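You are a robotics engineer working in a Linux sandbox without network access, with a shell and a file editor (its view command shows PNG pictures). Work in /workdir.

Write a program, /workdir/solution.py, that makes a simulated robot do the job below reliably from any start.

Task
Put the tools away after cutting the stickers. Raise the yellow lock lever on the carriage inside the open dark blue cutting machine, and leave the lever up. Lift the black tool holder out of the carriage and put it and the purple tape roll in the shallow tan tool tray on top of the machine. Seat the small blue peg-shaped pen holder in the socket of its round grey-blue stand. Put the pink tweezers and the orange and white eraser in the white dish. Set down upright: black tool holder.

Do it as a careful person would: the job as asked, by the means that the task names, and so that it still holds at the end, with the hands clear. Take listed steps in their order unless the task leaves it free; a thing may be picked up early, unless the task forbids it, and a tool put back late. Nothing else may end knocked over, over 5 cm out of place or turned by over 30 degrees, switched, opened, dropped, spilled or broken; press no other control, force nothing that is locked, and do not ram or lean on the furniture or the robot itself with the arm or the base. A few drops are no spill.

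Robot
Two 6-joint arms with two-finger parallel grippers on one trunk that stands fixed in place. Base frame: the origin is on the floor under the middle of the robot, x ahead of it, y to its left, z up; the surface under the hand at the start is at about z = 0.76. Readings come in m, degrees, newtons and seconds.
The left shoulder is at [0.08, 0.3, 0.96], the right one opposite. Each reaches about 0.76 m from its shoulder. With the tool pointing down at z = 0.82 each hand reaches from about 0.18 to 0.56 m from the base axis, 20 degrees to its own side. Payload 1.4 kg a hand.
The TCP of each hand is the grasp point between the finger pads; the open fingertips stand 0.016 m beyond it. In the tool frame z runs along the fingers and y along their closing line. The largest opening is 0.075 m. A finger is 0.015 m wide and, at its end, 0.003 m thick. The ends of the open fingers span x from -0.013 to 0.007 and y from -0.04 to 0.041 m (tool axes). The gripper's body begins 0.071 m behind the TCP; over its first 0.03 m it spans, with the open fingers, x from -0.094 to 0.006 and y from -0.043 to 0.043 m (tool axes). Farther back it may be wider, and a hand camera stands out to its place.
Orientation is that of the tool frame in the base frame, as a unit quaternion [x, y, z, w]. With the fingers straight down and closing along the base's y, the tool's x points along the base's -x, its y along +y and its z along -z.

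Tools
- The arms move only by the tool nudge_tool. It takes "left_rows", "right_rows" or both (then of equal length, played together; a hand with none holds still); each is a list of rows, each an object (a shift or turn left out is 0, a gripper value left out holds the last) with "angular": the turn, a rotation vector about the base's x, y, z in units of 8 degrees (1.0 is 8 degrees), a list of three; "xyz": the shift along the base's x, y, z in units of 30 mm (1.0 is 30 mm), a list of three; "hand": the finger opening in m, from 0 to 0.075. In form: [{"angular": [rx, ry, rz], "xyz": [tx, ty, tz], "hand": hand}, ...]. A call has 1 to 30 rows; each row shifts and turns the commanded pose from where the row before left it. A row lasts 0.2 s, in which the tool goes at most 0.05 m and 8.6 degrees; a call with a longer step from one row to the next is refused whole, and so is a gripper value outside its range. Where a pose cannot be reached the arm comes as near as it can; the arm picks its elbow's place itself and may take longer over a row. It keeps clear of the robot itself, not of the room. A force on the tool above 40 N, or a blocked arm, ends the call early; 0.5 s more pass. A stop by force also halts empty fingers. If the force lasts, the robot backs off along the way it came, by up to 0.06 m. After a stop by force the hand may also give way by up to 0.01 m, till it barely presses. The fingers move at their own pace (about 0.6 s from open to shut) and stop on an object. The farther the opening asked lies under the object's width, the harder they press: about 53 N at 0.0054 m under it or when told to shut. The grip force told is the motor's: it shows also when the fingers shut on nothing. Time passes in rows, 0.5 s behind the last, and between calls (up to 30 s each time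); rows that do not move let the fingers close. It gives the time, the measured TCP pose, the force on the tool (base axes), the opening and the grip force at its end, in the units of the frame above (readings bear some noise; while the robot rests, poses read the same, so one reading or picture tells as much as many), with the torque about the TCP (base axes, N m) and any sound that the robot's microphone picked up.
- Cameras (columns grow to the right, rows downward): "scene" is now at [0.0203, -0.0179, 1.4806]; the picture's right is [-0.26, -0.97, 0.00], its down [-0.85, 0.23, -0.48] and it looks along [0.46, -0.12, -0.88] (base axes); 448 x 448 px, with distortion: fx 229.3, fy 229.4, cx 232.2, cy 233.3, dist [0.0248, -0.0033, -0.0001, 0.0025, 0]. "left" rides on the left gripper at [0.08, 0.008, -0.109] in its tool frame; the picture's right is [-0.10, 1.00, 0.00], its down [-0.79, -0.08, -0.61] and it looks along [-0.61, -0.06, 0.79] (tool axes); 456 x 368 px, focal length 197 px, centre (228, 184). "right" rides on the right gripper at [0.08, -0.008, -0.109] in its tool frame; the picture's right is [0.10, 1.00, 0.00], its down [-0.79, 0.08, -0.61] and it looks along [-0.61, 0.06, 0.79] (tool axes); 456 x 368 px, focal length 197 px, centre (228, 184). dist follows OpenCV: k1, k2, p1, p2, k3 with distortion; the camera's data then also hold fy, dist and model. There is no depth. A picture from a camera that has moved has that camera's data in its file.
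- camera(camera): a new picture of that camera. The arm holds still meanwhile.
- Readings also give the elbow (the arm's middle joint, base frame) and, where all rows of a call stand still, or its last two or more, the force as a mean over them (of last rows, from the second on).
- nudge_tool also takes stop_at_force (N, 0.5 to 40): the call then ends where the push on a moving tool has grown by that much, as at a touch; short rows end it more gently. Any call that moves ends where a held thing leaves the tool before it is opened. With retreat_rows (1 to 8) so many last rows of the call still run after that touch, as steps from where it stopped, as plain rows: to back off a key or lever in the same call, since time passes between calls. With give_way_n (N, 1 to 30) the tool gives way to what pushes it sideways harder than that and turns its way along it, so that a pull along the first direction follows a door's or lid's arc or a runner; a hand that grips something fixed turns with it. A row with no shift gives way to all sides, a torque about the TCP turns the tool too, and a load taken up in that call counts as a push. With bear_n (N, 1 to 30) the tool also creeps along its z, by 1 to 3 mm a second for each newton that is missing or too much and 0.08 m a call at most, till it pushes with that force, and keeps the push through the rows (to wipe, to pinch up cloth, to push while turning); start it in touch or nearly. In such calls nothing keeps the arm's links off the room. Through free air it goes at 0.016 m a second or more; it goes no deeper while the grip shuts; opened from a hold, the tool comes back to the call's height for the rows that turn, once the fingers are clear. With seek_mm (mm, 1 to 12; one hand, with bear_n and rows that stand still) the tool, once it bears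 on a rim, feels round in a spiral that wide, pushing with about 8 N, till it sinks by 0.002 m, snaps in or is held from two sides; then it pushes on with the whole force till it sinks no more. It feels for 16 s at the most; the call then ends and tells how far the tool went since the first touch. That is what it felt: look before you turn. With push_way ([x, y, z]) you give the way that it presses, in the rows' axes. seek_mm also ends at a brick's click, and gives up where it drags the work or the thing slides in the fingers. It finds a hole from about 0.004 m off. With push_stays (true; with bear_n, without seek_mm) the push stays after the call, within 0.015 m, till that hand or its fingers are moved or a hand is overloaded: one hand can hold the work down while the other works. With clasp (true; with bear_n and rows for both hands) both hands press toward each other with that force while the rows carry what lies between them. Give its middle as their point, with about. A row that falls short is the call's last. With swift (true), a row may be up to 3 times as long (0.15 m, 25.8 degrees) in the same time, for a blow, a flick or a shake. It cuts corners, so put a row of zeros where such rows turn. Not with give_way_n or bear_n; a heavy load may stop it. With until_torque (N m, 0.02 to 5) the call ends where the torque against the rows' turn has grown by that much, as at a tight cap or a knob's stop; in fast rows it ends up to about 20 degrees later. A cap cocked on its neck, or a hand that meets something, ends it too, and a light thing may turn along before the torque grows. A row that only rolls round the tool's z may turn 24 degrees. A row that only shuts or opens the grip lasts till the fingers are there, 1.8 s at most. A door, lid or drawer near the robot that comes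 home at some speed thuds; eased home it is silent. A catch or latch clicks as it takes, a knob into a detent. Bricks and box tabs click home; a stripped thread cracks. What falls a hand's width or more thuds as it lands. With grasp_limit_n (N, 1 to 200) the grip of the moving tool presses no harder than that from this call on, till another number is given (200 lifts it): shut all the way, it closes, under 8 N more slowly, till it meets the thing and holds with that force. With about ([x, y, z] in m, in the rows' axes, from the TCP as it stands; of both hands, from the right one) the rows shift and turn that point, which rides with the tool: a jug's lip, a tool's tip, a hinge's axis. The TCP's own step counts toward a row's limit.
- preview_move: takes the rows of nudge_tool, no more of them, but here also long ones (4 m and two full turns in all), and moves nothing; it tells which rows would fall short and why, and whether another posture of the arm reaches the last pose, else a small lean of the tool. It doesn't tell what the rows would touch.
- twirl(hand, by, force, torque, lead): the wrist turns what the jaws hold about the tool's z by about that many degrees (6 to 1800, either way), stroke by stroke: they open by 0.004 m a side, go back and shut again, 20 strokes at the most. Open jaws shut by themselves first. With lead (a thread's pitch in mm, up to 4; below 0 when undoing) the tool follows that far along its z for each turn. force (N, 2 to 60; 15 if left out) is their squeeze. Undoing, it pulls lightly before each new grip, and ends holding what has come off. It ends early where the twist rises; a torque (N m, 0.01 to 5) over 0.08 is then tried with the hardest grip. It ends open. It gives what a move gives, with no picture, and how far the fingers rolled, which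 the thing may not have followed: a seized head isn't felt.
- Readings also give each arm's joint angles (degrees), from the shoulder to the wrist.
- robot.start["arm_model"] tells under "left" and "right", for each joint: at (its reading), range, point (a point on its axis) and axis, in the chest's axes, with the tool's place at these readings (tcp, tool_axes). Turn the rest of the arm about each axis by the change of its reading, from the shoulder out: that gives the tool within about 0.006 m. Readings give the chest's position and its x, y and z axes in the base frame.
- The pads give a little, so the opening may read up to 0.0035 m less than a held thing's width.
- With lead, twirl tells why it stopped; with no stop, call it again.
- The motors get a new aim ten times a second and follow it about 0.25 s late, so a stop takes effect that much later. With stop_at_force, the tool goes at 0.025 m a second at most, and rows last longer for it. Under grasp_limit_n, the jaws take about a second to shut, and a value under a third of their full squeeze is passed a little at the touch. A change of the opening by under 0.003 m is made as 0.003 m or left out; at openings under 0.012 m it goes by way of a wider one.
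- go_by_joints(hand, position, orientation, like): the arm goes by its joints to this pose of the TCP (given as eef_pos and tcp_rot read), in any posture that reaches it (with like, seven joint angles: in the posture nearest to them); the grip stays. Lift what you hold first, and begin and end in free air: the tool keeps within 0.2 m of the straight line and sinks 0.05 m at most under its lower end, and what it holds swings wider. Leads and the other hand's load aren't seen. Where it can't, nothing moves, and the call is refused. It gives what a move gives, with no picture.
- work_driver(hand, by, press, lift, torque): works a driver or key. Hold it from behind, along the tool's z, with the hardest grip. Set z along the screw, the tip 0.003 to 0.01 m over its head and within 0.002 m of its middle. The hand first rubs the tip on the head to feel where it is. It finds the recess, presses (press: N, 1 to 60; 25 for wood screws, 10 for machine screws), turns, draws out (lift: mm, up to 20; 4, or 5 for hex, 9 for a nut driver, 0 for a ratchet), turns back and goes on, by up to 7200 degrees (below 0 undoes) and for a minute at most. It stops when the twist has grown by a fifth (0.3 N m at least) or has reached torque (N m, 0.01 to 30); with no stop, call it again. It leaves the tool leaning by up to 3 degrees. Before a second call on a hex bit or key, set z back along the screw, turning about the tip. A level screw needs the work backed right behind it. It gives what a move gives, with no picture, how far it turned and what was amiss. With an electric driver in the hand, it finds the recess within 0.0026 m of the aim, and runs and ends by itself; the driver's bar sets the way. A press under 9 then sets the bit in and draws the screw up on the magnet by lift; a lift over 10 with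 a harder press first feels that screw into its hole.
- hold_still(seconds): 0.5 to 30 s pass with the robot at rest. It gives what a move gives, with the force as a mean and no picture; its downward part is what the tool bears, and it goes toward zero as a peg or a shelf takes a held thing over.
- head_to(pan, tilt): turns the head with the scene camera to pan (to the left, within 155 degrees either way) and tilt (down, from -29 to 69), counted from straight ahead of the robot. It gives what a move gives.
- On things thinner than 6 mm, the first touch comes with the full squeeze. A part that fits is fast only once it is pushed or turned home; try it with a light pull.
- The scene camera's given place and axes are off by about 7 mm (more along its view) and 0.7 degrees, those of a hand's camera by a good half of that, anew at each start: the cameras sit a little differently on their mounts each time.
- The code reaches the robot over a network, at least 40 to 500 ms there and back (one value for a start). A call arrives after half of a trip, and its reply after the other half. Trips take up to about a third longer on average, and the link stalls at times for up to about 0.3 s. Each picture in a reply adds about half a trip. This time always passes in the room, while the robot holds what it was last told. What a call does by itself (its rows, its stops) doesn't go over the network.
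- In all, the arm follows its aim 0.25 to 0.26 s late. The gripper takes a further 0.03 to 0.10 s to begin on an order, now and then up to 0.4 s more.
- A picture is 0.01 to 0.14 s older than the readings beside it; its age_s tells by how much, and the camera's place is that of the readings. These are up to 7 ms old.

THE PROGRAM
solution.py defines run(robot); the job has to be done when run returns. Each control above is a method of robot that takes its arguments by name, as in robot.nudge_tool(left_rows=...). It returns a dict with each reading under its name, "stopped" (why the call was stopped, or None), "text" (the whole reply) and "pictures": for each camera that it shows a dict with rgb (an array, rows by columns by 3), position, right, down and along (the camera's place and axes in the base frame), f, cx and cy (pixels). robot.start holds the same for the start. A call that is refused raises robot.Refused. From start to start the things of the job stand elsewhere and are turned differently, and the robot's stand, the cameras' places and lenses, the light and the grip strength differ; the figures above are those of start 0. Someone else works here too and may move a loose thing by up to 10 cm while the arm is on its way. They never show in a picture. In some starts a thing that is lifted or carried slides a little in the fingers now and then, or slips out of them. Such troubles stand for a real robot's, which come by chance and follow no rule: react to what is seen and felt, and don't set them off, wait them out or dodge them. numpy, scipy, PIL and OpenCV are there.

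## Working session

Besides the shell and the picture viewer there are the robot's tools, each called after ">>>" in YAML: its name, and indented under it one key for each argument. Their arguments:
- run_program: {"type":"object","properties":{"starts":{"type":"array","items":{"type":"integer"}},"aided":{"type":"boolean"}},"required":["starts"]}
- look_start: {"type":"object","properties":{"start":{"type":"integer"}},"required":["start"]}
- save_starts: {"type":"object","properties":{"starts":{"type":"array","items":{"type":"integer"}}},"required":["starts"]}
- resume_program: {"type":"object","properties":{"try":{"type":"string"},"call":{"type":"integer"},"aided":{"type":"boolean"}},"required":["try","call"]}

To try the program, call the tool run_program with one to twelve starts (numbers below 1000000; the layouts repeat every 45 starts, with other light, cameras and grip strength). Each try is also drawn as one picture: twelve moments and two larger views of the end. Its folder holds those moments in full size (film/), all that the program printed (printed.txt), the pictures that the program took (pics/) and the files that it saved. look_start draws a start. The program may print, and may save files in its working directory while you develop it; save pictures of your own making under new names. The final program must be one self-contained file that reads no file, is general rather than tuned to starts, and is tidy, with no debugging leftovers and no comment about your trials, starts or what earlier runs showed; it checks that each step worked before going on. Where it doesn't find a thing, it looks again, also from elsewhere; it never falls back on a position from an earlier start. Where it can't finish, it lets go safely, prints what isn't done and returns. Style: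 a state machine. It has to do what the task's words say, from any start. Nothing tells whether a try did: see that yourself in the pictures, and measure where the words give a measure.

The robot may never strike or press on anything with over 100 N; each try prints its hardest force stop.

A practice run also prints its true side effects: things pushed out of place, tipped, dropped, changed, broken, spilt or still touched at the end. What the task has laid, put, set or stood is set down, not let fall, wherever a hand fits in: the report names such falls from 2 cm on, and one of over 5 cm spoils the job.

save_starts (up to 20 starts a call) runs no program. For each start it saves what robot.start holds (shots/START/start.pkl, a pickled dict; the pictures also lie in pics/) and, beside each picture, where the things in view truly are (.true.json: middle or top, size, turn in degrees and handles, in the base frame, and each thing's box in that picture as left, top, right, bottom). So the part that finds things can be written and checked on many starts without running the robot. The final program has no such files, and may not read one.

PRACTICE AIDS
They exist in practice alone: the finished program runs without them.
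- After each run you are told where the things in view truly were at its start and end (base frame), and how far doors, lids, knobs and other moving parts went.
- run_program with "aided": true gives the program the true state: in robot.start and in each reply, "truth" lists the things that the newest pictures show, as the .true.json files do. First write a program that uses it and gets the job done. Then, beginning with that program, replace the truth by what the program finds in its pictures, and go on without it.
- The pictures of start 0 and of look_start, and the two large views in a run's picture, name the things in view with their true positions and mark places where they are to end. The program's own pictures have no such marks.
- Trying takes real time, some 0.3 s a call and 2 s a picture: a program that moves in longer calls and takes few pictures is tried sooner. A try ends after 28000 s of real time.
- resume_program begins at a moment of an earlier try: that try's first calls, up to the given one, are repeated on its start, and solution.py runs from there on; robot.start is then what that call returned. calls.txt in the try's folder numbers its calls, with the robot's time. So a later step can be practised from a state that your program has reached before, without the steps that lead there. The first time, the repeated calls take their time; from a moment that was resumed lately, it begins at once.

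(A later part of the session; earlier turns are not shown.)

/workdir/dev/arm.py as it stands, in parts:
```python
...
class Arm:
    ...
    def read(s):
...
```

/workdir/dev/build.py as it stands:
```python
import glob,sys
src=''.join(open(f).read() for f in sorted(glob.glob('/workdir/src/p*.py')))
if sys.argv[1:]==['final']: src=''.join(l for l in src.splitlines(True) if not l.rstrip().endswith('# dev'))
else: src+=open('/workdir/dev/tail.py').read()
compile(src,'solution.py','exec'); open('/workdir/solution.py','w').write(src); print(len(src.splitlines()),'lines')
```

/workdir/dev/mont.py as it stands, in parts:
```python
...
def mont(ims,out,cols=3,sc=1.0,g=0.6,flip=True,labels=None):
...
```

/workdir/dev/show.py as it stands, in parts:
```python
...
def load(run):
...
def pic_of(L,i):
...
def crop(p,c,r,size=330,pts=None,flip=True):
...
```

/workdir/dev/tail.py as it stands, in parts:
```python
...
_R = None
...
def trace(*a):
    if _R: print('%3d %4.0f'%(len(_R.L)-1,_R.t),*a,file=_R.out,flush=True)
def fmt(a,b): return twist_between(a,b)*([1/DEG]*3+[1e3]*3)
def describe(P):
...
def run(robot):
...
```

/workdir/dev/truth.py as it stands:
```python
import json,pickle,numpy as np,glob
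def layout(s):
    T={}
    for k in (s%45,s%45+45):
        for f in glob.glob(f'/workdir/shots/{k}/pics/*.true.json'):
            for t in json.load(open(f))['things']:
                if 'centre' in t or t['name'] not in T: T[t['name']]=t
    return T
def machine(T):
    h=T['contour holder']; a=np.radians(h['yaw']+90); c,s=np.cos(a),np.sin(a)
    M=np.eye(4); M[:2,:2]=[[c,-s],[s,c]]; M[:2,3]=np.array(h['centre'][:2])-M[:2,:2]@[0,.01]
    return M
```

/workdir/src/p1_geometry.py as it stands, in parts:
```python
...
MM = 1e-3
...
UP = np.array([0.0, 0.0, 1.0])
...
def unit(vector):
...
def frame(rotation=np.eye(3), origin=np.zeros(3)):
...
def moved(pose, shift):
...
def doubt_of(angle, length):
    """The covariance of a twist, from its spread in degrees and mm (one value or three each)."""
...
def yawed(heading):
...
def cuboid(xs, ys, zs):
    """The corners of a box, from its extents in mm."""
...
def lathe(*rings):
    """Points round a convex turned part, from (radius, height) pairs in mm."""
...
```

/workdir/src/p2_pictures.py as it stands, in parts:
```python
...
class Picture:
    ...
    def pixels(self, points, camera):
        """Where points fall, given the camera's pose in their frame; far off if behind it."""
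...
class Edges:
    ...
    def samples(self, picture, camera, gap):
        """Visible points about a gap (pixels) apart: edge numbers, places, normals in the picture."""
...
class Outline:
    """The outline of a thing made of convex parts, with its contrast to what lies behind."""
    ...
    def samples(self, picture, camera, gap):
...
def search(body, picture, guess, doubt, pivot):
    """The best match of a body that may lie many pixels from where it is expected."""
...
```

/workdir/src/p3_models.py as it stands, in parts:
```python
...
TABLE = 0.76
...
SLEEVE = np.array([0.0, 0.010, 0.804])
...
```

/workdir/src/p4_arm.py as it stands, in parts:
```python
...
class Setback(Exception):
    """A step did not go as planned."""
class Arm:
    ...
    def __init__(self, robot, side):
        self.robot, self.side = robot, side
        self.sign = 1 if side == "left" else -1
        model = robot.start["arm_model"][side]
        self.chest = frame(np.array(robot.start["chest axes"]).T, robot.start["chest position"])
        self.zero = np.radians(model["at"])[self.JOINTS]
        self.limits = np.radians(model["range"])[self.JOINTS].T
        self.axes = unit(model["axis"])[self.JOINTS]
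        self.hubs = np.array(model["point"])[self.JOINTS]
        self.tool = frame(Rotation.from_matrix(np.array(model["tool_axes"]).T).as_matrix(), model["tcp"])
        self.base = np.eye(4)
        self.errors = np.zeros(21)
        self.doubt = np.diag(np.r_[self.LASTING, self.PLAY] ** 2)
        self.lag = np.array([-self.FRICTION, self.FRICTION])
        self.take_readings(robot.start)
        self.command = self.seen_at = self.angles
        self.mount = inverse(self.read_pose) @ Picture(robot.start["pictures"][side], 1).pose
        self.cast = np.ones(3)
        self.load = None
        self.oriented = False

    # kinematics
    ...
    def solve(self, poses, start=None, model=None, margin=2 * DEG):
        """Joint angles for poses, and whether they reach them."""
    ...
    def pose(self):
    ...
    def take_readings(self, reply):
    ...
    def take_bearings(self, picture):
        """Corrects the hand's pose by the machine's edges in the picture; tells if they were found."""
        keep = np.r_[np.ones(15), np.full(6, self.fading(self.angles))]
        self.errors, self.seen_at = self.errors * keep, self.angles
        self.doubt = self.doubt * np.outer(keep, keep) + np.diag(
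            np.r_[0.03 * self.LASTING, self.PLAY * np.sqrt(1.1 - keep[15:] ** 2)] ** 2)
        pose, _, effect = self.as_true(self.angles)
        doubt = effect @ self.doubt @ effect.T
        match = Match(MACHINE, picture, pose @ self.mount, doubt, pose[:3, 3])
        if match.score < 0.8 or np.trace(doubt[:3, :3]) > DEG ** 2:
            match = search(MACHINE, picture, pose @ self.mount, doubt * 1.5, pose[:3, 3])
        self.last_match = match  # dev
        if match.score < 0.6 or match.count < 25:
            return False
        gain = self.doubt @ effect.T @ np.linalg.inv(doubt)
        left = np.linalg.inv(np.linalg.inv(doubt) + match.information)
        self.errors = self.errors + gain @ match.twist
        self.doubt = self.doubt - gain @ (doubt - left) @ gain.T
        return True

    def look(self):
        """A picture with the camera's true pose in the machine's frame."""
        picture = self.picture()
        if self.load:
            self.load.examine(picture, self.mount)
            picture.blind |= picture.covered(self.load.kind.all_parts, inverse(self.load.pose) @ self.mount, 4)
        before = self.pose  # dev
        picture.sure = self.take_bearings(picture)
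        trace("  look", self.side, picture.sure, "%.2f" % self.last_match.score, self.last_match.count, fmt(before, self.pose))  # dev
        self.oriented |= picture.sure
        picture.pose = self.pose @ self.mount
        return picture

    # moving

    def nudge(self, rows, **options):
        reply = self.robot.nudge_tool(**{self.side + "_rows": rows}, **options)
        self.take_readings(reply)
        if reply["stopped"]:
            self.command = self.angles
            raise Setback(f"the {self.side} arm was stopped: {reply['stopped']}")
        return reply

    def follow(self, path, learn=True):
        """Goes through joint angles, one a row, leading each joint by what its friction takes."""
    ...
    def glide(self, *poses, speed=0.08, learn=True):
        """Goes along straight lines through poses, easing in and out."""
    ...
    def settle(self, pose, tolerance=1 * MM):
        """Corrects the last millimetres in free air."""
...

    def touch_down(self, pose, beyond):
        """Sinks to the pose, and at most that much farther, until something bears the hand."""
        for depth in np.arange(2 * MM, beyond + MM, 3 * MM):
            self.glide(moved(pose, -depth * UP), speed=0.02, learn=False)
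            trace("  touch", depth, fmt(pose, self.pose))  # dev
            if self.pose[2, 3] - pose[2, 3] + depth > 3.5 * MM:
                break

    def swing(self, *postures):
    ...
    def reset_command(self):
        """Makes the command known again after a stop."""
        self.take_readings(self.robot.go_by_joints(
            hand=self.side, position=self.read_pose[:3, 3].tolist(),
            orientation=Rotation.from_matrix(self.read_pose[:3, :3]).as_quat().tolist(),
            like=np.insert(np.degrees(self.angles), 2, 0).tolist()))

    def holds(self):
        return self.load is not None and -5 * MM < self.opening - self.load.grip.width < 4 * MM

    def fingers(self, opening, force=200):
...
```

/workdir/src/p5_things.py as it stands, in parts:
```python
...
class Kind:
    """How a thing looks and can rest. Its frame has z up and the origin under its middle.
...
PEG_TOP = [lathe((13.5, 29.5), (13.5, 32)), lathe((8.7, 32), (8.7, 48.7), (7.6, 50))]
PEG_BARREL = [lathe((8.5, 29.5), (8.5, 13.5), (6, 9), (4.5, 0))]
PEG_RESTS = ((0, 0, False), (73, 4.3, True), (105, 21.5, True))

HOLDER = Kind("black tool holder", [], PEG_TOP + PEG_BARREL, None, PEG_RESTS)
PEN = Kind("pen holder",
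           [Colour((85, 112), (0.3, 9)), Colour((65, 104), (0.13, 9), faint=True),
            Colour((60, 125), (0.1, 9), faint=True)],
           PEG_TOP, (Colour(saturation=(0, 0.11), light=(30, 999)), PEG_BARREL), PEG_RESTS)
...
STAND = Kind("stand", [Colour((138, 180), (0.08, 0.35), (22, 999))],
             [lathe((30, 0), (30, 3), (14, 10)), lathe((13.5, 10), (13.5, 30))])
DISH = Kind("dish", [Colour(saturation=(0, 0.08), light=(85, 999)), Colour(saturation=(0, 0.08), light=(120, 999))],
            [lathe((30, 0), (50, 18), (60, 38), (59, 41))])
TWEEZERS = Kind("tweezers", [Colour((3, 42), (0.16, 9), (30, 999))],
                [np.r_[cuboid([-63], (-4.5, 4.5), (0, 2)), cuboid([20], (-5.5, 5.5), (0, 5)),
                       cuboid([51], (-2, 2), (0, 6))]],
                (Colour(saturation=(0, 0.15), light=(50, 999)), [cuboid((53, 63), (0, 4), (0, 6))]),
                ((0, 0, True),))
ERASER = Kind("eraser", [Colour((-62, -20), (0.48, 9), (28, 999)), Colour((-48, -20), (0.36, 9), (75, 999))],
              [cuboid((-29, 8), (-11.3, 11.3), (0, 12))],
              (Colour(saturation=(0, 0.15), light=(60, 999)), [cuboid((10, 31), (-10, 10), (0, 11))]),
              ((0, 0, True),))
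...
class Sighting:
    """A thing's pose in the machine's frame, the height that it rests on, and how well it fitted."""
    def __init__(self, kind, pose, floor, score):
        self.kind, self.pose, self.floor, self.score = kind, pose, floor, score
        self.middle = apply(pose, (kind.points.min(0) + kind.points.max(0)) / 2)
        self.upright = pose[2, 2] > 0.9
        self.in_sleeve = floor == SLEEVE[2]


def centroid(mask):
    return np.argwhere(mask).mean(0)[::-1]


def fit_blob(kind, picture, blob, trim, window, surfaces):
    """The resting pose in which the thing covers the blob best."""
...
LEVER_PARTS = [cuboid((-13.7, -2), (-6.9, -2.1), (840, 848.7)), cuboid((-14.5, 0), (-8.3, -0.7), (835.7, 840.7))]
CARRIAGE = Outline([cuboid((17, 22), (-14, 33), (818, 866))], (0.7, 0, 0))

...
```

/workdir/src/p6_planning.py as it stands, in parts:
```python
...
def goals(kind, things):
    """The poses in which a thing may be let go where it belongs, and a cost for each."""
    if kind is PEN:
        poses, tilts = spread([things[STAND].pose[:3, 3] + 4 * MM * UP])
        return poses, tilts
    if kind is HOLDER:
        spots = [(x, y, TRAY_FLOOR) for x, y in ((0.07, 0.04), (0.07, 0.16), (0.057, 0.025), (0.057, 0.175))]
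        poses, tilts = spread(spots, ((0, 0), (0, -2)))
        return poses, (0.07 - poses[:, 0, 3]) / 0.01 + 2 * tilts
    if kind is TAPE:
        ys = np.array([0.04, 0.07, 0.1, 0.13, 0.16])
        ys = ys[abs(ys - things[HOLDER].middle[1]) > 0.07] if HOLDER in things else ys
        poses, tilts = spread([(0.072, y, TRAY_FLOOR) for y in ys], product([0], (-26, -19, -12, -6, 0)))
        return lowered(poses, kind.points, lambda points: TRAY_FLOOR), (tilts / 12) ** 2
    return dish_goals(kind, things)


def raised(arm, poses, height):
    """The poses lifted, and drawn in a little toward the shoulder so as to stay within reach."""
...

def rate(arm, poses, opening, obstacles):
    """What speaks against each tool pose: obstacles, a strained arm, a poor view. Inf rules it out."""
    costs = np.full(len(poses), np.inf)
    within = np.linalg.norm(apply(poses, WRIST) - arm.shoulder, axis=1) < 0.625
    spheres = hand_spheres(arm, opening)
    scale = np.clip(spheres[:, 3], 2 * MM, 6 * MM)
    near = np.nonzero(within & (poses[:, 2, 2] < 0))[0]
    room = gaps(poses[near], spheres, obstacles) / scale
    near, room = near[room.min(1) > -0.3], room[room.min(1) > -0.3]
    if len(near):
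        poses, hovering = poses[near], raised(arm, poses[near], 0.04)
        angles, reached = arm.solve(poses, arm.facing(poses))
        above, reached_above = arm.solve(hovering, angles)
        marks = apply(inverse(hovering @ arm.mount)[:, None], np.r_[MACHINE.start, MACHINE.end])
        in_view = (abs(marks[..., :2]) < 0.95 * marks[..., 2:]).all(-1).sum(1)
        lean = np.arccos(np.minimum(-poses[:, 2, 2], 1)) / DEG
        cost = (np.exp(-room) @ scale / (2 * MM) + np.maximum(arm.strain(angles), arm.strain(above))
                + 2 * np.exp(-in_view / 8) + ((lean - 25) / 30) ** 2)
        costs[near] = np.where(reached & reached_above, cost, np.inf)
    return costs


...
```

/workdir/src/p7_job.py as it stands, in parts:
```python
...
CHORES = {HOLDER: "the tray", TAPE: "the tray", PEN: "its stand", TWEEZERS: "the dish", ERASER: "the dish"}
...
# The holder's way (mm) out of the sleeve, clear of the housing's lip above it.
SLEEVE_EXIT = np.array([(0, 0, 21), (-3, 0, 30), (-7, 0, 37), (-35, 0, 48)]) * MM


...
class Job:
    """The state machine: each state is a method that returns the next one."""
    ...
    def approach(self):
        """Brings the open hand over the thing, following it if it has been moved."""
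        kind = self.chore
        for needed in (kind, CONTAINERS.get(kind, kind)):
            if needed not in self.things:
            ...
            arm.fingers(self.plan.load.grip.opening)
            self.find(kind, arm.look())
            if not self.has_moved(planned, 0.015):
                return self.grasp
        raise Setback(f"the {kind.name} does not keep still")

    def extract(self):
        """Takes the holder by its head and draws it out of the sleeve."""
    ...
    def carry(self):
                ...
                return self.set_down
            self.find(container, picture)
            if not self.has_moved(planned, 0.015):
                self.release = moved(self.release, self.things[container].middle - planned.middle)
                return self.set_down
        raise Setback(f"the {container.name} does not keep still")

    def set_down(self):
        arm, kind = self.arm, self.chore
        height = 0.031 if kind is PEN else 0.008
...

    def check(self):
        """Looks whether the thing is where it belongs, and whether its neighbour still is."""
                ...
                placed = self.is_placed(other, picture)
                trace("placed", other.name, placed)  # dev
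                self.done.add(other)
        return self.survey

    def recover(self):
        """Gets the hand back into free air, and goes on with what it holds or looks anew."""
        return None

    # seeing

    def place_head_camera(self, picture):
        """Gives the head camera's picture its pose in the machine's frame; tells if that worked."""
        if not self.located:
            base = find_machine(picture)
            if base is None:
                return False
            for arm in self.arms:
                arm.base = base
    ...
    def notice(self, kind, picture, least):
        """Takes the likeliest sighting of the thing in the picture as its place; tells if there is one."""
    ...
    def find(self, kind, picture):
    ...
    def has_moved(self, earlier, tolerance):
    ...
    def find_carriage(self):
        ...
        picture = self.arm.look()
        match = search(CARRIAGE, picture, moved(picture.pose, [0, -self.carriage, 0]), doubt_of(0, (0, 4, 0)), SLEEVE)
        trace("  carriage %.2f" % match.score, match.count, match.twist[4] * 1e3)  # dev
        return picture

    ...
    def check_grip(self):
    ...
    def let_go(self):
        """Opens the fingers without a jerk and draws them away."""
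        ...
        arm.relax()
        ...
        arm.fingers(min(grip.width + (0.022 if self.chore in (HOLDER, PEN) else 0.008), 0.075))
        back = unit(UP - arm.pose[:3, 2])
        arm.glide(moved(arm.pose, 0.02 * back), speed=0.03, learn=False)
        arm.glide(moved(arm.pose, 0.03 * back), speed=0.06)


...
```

```bash
cd /workdir; rm dev/replay.txt; grep -n "carriage\|lever\|lifted\|clos" runs/010_start7/out.txt | head -20 | cut -c1-160; cat dev/core.py
```

```text
10: 10   26 == unlock lever
16: 18   49   carriage 0.63 24 -0.0107140095850963
17: 18   49 lever angle 0
19: 20   52   carriage 0.65 22 -0.13276599972140818
21: 23   55   carriage 0.59 20 0.20646143815937687
24: 28   66   carriage 0.63 22 2.2634054437682445
25: 28   66 lever angle 70
26: 28   66 == choose lever
32: 31   70   carriage 0.65 26 3.799143578854784
34: 33   73   carriage 0.56 19 3.526902831321831
36: 38   80   closing [-0.1  0.1 -0.1  0.4 -0.4 -0. ]
37: 39   82   closed 16.6 [-0.3 -0.  -0.   0.7 -0.9  0.3]
38: 40   85   lifted [ 0.3  0.2  0.   0.7  0.4 16.9]
77: 74  148   closing [-0.1 -0.6  0.   1.1  1.3 -3.5]
78: 75  151   closed 44.4 [-0.  -0.9 -0.2  2.1  0.5 -3.5]
111:104  213   closing [ 0.  -0.1 -0.   0.1  0.1 -0.5]
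112:105  215   closed 16.6 [ 0.1 -0.1  0.   0.1  0.3 -0.6]
438:334  667   closing [ 0.1 -0.2  0.   0.9 -0.1 -0.7]
439:335  668   closed 8.9 [ 0.4 -0.1 -0.1  0.5  1.  -1. ]
471:367  732   closing [-0.3  0.2  0.1 -1.5  0.1 -2.2]
import glob,sys,pickle
sys.path.insert(0,'/workdir/dev')
for f in sorted(glob.glob('/workdir/src/p*.py')): exec(compile(open(f).read(),f,'exec'))
exec(open('/workdir/dev/tail.py').read())
from truth import layout,machine
from mont import mont
np.set_printoptions(precision=2,suppress=True,linewidth=170)
def views(run):
    L=pickle.load(open(run+'/log.pkl','rb')); V=[]; last=dict(L[0][2]); cast={}
    for i,(n,kw,o) in enumerate(L[1:]):
        last.update(o)
        if n=='camera':
            h=kw['camera']; raw=o['pictures'][h]; cast.setdefault(h,colour_cast(raw['rgb']))
            d=dict(h=h,raw=raw,pic=Picture(raw,cast[h]),tag=o.get('tag'),truth={t['name']:t for t in o.get('truth',[])},call=i+1)
            if h!='scene':
                d['tool']=frame(Rotation.from_quat(last[h+'_tcp_rot']).as_matrix(),last[h+'_eef_pos']); d['w']=last[h+'_gripper_width']; d['q']=np.radians(last[h+'_joint angles'])[[0,1,3,4,5,6]]
            V.append(d)
    return V,L[0][2]
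def rgb_of(pic):
    l,a,b=np.moveaxis(pic.layers,-1,0); g=l-(a+b)/3; return np.clip(np.dstack([g+a,g,g+b]),0,255)
def draw(pic,items,sc=2,g=.6):
    a=(255*(rgb_of(pic)/255.)**g).astype('uint8'); a[pic.blind]=a[pic.blind]*.7; a=cv2.resize(a,None,fx=sc,fy=sc,interpolation=cv2.INTER_CUBIC)
    for body,cam in items:
        e,P,q,n,ok=find_edges(body,pic,cam,2); uv=pic.pixels(P,cam); good=ok&(np.linalg.norm(q-uv,axis=1)<1.2)
        for u,k in zip(uv,good): cv2.circle(a,tuple(((u+.5)*sc).astype(int)),1,(0,255,0) if k else (255,0,0),-1)
    return a
```

```bash
cd /workdir; cat > dev/t15.py <<'EOF'
from show import *
L=load(sys.argv[1]); I=[]
for a in sys.argv[2:]:
    p,e=pic_of(L,int(a)); c=p.pixels(np.array([0,.005,.835]),p.pose); d=np.linalg.norm(p.pose[:3,3]-[0,0,.835])
    cam=moved(p.pose,-SLEEVE); pts=p.pixels(Outline(PEG_TOP,(1,0,0)).samples(p,cam,5)[1],cam)
    I.append(crop(p,c,197*.05/d,pts=pts))
mont(I,'/workdir/view/a.png',4,1,g=1,flip=False,labels=sys.argv[2:])
EOF
grep -n camera runs/010_start7/calls.txt | head -14 | cut -c1-60; python dev/t15.py 010_start7 13 15 18 20 23 28 31 33
```

```text
3:3 6.4 s camera
7:7 19.2 s camera
10:10 26.8 s camera
13:13 37.6 s camera
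15:15 41.6 s camera
18:18 49.6 s camera
20:20 52.3 s camera
23:23 55.5 s camera
28:28 66.2 s camera
31:31 70.7 s camera
33:33 73.3 s camera
37:37 79.0 s camera
43:43 93.0 s camera
45:45 95.5 s camera
```

View /workdir/view/a.png

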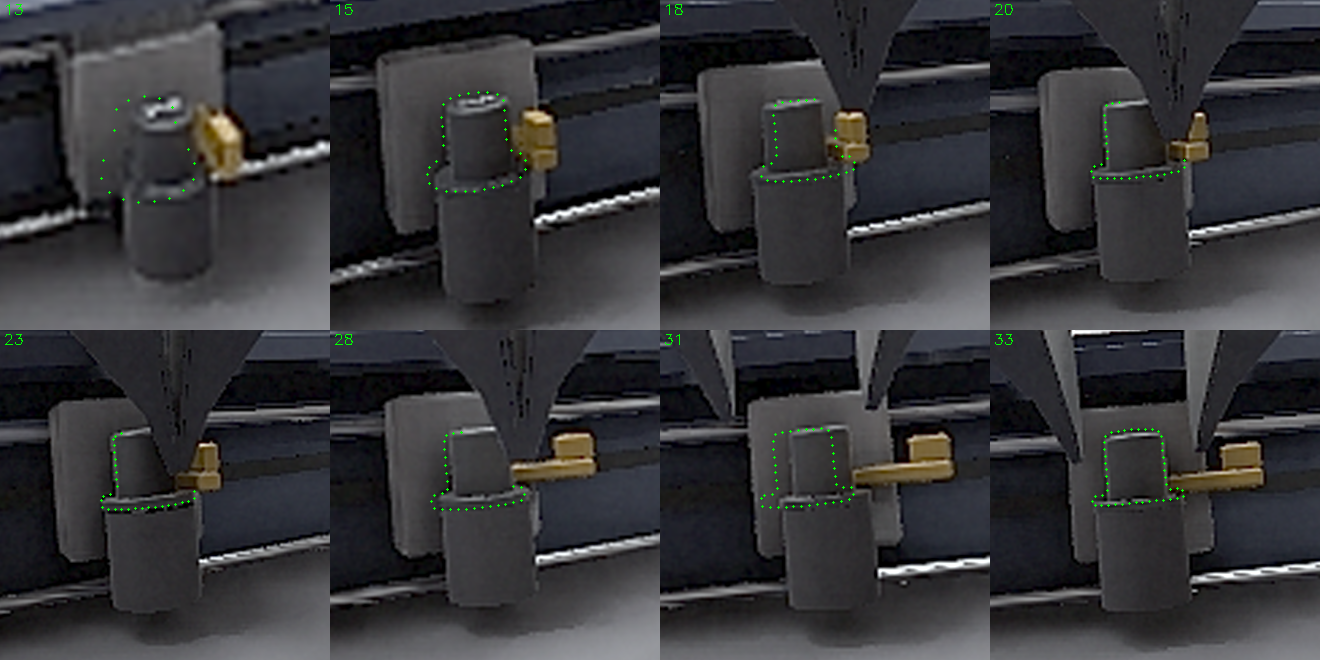

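```bash
cd /workdir; python - <<'EOF'
import re
p='src/p4_arm.py'; s=open(p).read()
s=s.replace("""        picture.pose = self.pose @ self.mount
        return picture
""","""        picture.pose = self.pose @ self.mount
        note_look(self, picture)  # dev
        return picture
""")
open(p,'w').write(s)
p='dev/tail.py'; s=open(p).read()
s=s.replace("def fmt(a,b)","def note_look(a,p):\n    if _R and 'est' in _R.L[-1][2]: _R.L[-1][2]['est'].update(pose=a.pose,sure=p.sure,load=a.load and (a.load.kind.name,a.load.pose))\ndef fmt(a,b)")
open(p,'w').write(s)
EOF
cat > dev/t16.py <<'EOF'
from show import *
import os
class Fake:
    class Refused(Exception): pass
    start=None
    def __getattr__(s,n): raise SystemExit
open('/workdir/dev/replay.txt','w').write('010_start7 40'); os.chdir('/tmp')
import core
HEAD=Outline([PEG_TOP[1]+SLEEVE],(-0.4,0,0))
def fc(self):
    picture=self.arm.look()
    for name,body in (('plate',CARRIAGE),('head',HEAD),('both',Outline([PEG_TOP[1]+SLEEVE,lathe((12.5,0),(12.5,29))+SLEEVE],(-0.4,0,0)))):
        m=search(body,picture,picture.pose,doubt_of(0,(0,4,1)),SLEEVE); print(name,'%.2f'%m.score,m.count,m.twist[3:]*1e3,end=' | ')
    print(); return picture
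Job.find_carriage=fc
try: core.run(Fake())
except SystemExit: pass
finally: os.remove('/workdir/dev/replay.txt')
EOF
python dev/t16.py; grep look /tmp/out.txt
```

```text
plate 0.70 28 [ 0.   -0.01  0.61] | head 0.67 14 [-0.    0.12  1.32] | both 0.43 21 [-0.    0.43  2.12] | 
plate 0.71 25 [ 0.   -0.11  0.7 ] | head 0.93 13 [-0.    1.5   1.19] | both 0.33 19 [-0.   -5.28  1.22] | 
plate 0.56 19 [0.   0.21 0.64] | head 0.82 9 [0.   8.08 0.32] | both 0.37 22 [ 0.   -4.64  0.2 ] | 
plate 0.74 26 [0.   2.26 0.76] | head 0.62 8 [-0.    3.62  0.98] | both 0.30 14 [ 0.   -3.71  2.06] | 
plate 0.74 31 [-0.    3.85  0.69] | head 0.71 15 [-0.    2.81  1.09] | both 0.61 34 [-0.    3.38  0.97] | 
plate 0.59 20 [-0.    3.49  0.62] | head 0.58 14 [-0.    7.64  1.31] | both 0.56 36 [-0.    3.59  0.84] | 
 13   37   look left True 0.88 206 [-0.41  1.2   0.45 11.07  3.44 -2.19]
 15   41   look left True 0.99 211 [ 0.26 -0.18 -0.02  1.05  1.03  0.17]
 18   49   look left True 0.99 235 [ 0.05  0.08 -0.37 -0.99 -2.96 -0.48]
 20   52   look left True 0.89 230 [ 0.   -0.01 -0.04 -0.03 -0.41 -0.25]
 23   55   look left True 0.89 226 [-0.09  0.01 -0.06 -0.26 -0.29 -0.25]
 28   66   look left True 0.99 236 [ 0.1   0.11 -0.1  -0.23 -0.6  -1.03]
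 31   70   look left True 0.95 261 [ 0.    0.09  0.1   0.7   1.81 -0.45]
 33   73   look left True 0.94 254 [-0.09 -0.03 -0.34 -1.   -2.3   0.6 ]
 37   79   look left True 0.92 238 [ 0.02  0.05 -0.12 -0.09 -0.4  -0.19]
```

```bash
cd /workdir; cp -r src src_bak2; python - <<'EOF'
p='src/p7_job.py'; s=open(p).read()
def rep(a,b,cnt=1):
    global s
    assert s.count(a)>=1,a
    s=s.replace(a,b)
rep("SLEEVE_EXIT = np.array([(0, 0, 21), (-3, 0, 30), (-7, 0, 37), (-35, 0, 48)]) * MM\n",
"""SLEEVE_EXIT = np.array([(0, 0, 25), (-3, 0, 33), (-8, 0, 39), (-35, 0, 48)]) * MM
# The nib's way round the socket's wall, a point for each row; it draws the loose stand to its middle.
STIRRING = np.array([yawed(30 * row) @ [np.interp(row, (0, 2, 12, 27, 29), (2, 5.5, 4.8, 4.3, 0)), 0, 20.5]
                     for row in range(30)]) * MM
""")
rep("""        self.find(kind, arm.look())
        if self.has_moved(planned, 0.008):
            return self.approach
""","""        self.find(kind, arm.look())
        if kind in (TWEEZERS, ERASER):
            self.things[kind] = self.things[kind].abreast_of(planned)
        if self.has_moved(planned, 0.008):
            raise Setback(f"the {kind.name} has been moved")
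""")
rep("""            self.find(container, picture)
            if not self.has_moved(planned, 0.015):
                self.release = moved(self.release, self.things[container].middle - planned.middle)
                return self.set_down
""","""            self.find(container, picture)
            if not self.has_moved(planned, 0.015):
                if container is DISH:
                    self.things[DISH] = planned
                    return self.set_down
                self.release = moved(self.release, self.things[STAND].middle - planned.middle)
                return self.seat
""")
a=s.index("    def set_down(self):"); b=s.index("    def check(self):")
s=s[:a]+'''    def seat(self):
        """Centres the stand with the pen holder's nib, and sinks the barrel into the socket."""
        arm, planned = self.arm, self.things[STAND]
        arm.glide(moved(self.release, 0.032 * UP), speed=0.04)
        self.find(STAND, arm.look())
        if self.has_moved(planned, 0.008):
            raise Setback("the stand has been moved")
        self.release = moved(self.release, self.things[STAND].middle - planned.middle)
        arm.settle(moved(self.release, 0.032 * UP))
        inward = unit((arm.shoulder - self.release[:3, 3]) * [1, 1, 0]) * MM
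        for bias in (0.6, 1.4, 0, 2, 1):
            if not arm.sink(moved(self.release, 0.019 * UP), 4 * MM):
                raise Setback("the nib misses the socket")
            arm.follow(arm.solve(moved(self.release, STIRRING))[0], learn=False)
            arm.settle(moved(self.release, 0.0195 * UP + bias * inward), 0.6 * MM)
            if arm.sink(moved(self.release, 0.009 * UP + bias * inward), 4.5 * MM):
                return self.set_down
        raise Setback("the pen holder does not enter the socket")

    def set_down(self):
        arm, kind = self.arm, self.chore
        if kind is not PEN:
            arm.glide(moved(self.release, 0.008 * UP), speed=0.04)
            if kind is HOLDER:
                arm.look()
            arm.settle(moved(self.release, 0.008 * UP), 1.2 * MM)
        self.check_grip()
        arm.touch_down(self.release, 0.002 if kind is PEN else 0.008)
        self.things[kind] = Sighting(kind, arm.pose @ arm.load.pose, self.release[2, 3], 1)
        self.let_go()
        return self.check

'''+s[b:]
rep("""                trace("placed", other.name, placed)  # dev
                self.done.add(other)
        return self.survey
""","""                trace("placed", other.name, placed)  # dev
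                self.done.add(other) if placed else self.done.discard(other)
        if kind not in self.done:
            raise Setback(f"the {kind.name} is not in {CHORES[kind]}")
        return self.survey
""")
rep('''looks anew."""
        return None
''','''looks anew."""
        arm = self.arm
        if arm is None:
            return self.survey
        if arm.load and not arm.holds():
            self.things[self.chore] = Sighting(self.chore, arm.pose @ arm.load.pose, TABLE, 0)
            arm.load = None
            arm.look()  # dev
        arm.reset_command()
        arm.glide(raised(arm, arm.pose, 0.03) if arm.load else withdrawn(arm.pose, 0.03), speed=0.03, learn=False)
        return self.carry if arm.load else self.survey
''')
rep("""        match = search(CARRIAGE, picture, moved(picture.pose, [0, -self.carriage, 0]), doubt_of(0, (0, 4, 0)), SLEEVE)
        trace("  carriage %.2f" % match.score, match.count, match.twist[4] * 1e3)  # dev
""","""        match = search(CARRIAGE, picture, moved(picture.pose, [0, -self.carriage, 0]), doubt_of(0, (0, 5, 1)), SLEEVE)
        if match.score > 0.5:
            self.carriage -= match.twist[4]
        trace("  carriage %.2f" % match.score, match.count, self.carriage * 1e3)  # dev
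        if self.things[HOLDER].in_sleeve:
            self.things[HOLDER] = Sighting(HOLDER, frame(origin=SLEEVE + [0, self.carriage, 0]), SLEEVE[2], 1)
""")
rep("""        if kind is PEN:
            return any(distance""","""        if kind is PEN:
            self.notice(STAND, picture, 0.5)
            return any(distance""")
rep("""        back = unit(UP - arm.pose[:3, 2])
        arm.glide(moved(arm.pose, 0.02 * back), speed=0.03, learn=False)
        arm.glide(moved(arm.pose, 0.03 * back), speed=0.06)
""","""        arm.glide(withdrawn(arm.pose, 0.02), speed=0.03, learn=False)
        arm.glide(withdrawn(arm.pose, 0.03), speed=0.06)
""")
open(p,'w').write(s)

p='src/p6_planning.py'; s=open(p).read()
rep('''def rate(arm''','''def withdrawn(pose, length):
    """The pose moved up and back along the fingers."""
    return moved(pose, length * unit(UP - pose[:3, 2]))


def rate(arm''')
open(p,'w').write(s)

p='src/p5_things.py'; s=open(p).read()
rep("""        self.in_sleeve = floor == SLEEVE[2]
""","""        self.in_sleeve = floor == SLEEVE[2]

    def abreast_of(self, earlier):
        \"\"\"This sighting without a small shift along the thing's length, which shows poorly from close by.\"\"\"
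        along = self.pose[:3, 0]
        shift = along @ (earlier.middle - self.middle)
        return Sighting(self.kind, moved(self.pose, along * shift * (abs(shift) < 0.025)), self.floor, self.score)
""")
rep("""HOLDER = Kind("black tool holder", [], PEG_TOP + PEG_BARREL, None, PEG_RESTS)""",
"""HOLDER = Kind("black tool holder", [], PEG_TOP + [lathe((8, 29.5), (8, 6.5), (5.2, 0))], None, PEG_RESTS)""")
rep("CARRIAGE = Outline([cuboid((17, 22), (-14, 33), (818, 866))]","CARRIAGE = Outline([cuboid((17, 22), (-14, 33), (817.5, 865.5))]")
open(p,'w').write(s)

p='src/p4_arm.py'; s=open(p).read()
rep("if match.score < 0.6 or match.count < 25:","if match.score < 0.65 or match.count < 40:")
rep('''    def touch_down(self''','''    def sink(self, pose, tolerance):
        """Goes down slowly to the pose; tells if nothing kept the hand above it."""
        self.glide(pose, speed=0.012, learn=False)
        trace("  sink", fmt(pose, self.pose))  # dev
        return self.pose[2, 3] - pose[2, 3] < tolerance

    def touch_down(self''')
rep("""            self.glide(moved(pose, -depth * UP), speed=0.02, learn=False)
            trace("  touch", depth, fmt(pose, self.pose))  # dev
            if self.pose[2, 3] - pose[2, 3] + depth > 3.5 * MM:
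                break
""","""            if not self.sink(moved(pose, -depth * UP), 3.5 * MM):
                break
""")
rep("""            self.command = self.angles
            raise Setback""","""            self.stopped = True
            raise Setback""")
rep("""        self.oriented = False
""","""        self.oriented = self.stopped = False
""")
rep('''after a stop."""
        self.take_readings(self.robot.go_by_joints(
            hand=self.side, position=self.read_pose[:3, 3].tolist(),
            orientation=Rotation.from_matrix(self.read_pose[:3, :3]).as_quat().tolist(),
            like=np.insert(np.degrees(self.angles), 2, 0).tolist()))
''','''after a stop."""
        if self.stopped:
            self.command, self.stopped = self.angles, False
            self.take_readings(self.robot.go_by_joints(
                hand=self.side, position=self.read_pose[:3, 3].tolist(),
                orientation=Rotation.from_matrix(self.read_pose[:3, :3]).as_quat().tolist(),
                like=np.insert(np.degrees(self.angles), 2, 0).tolist()))
            trace("  reset", np.degrees(self.angles - self.command))  # dev
''')
open(p,'w').write(s)
EOF
python dev/build.py
```

```text
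1649 lines
```

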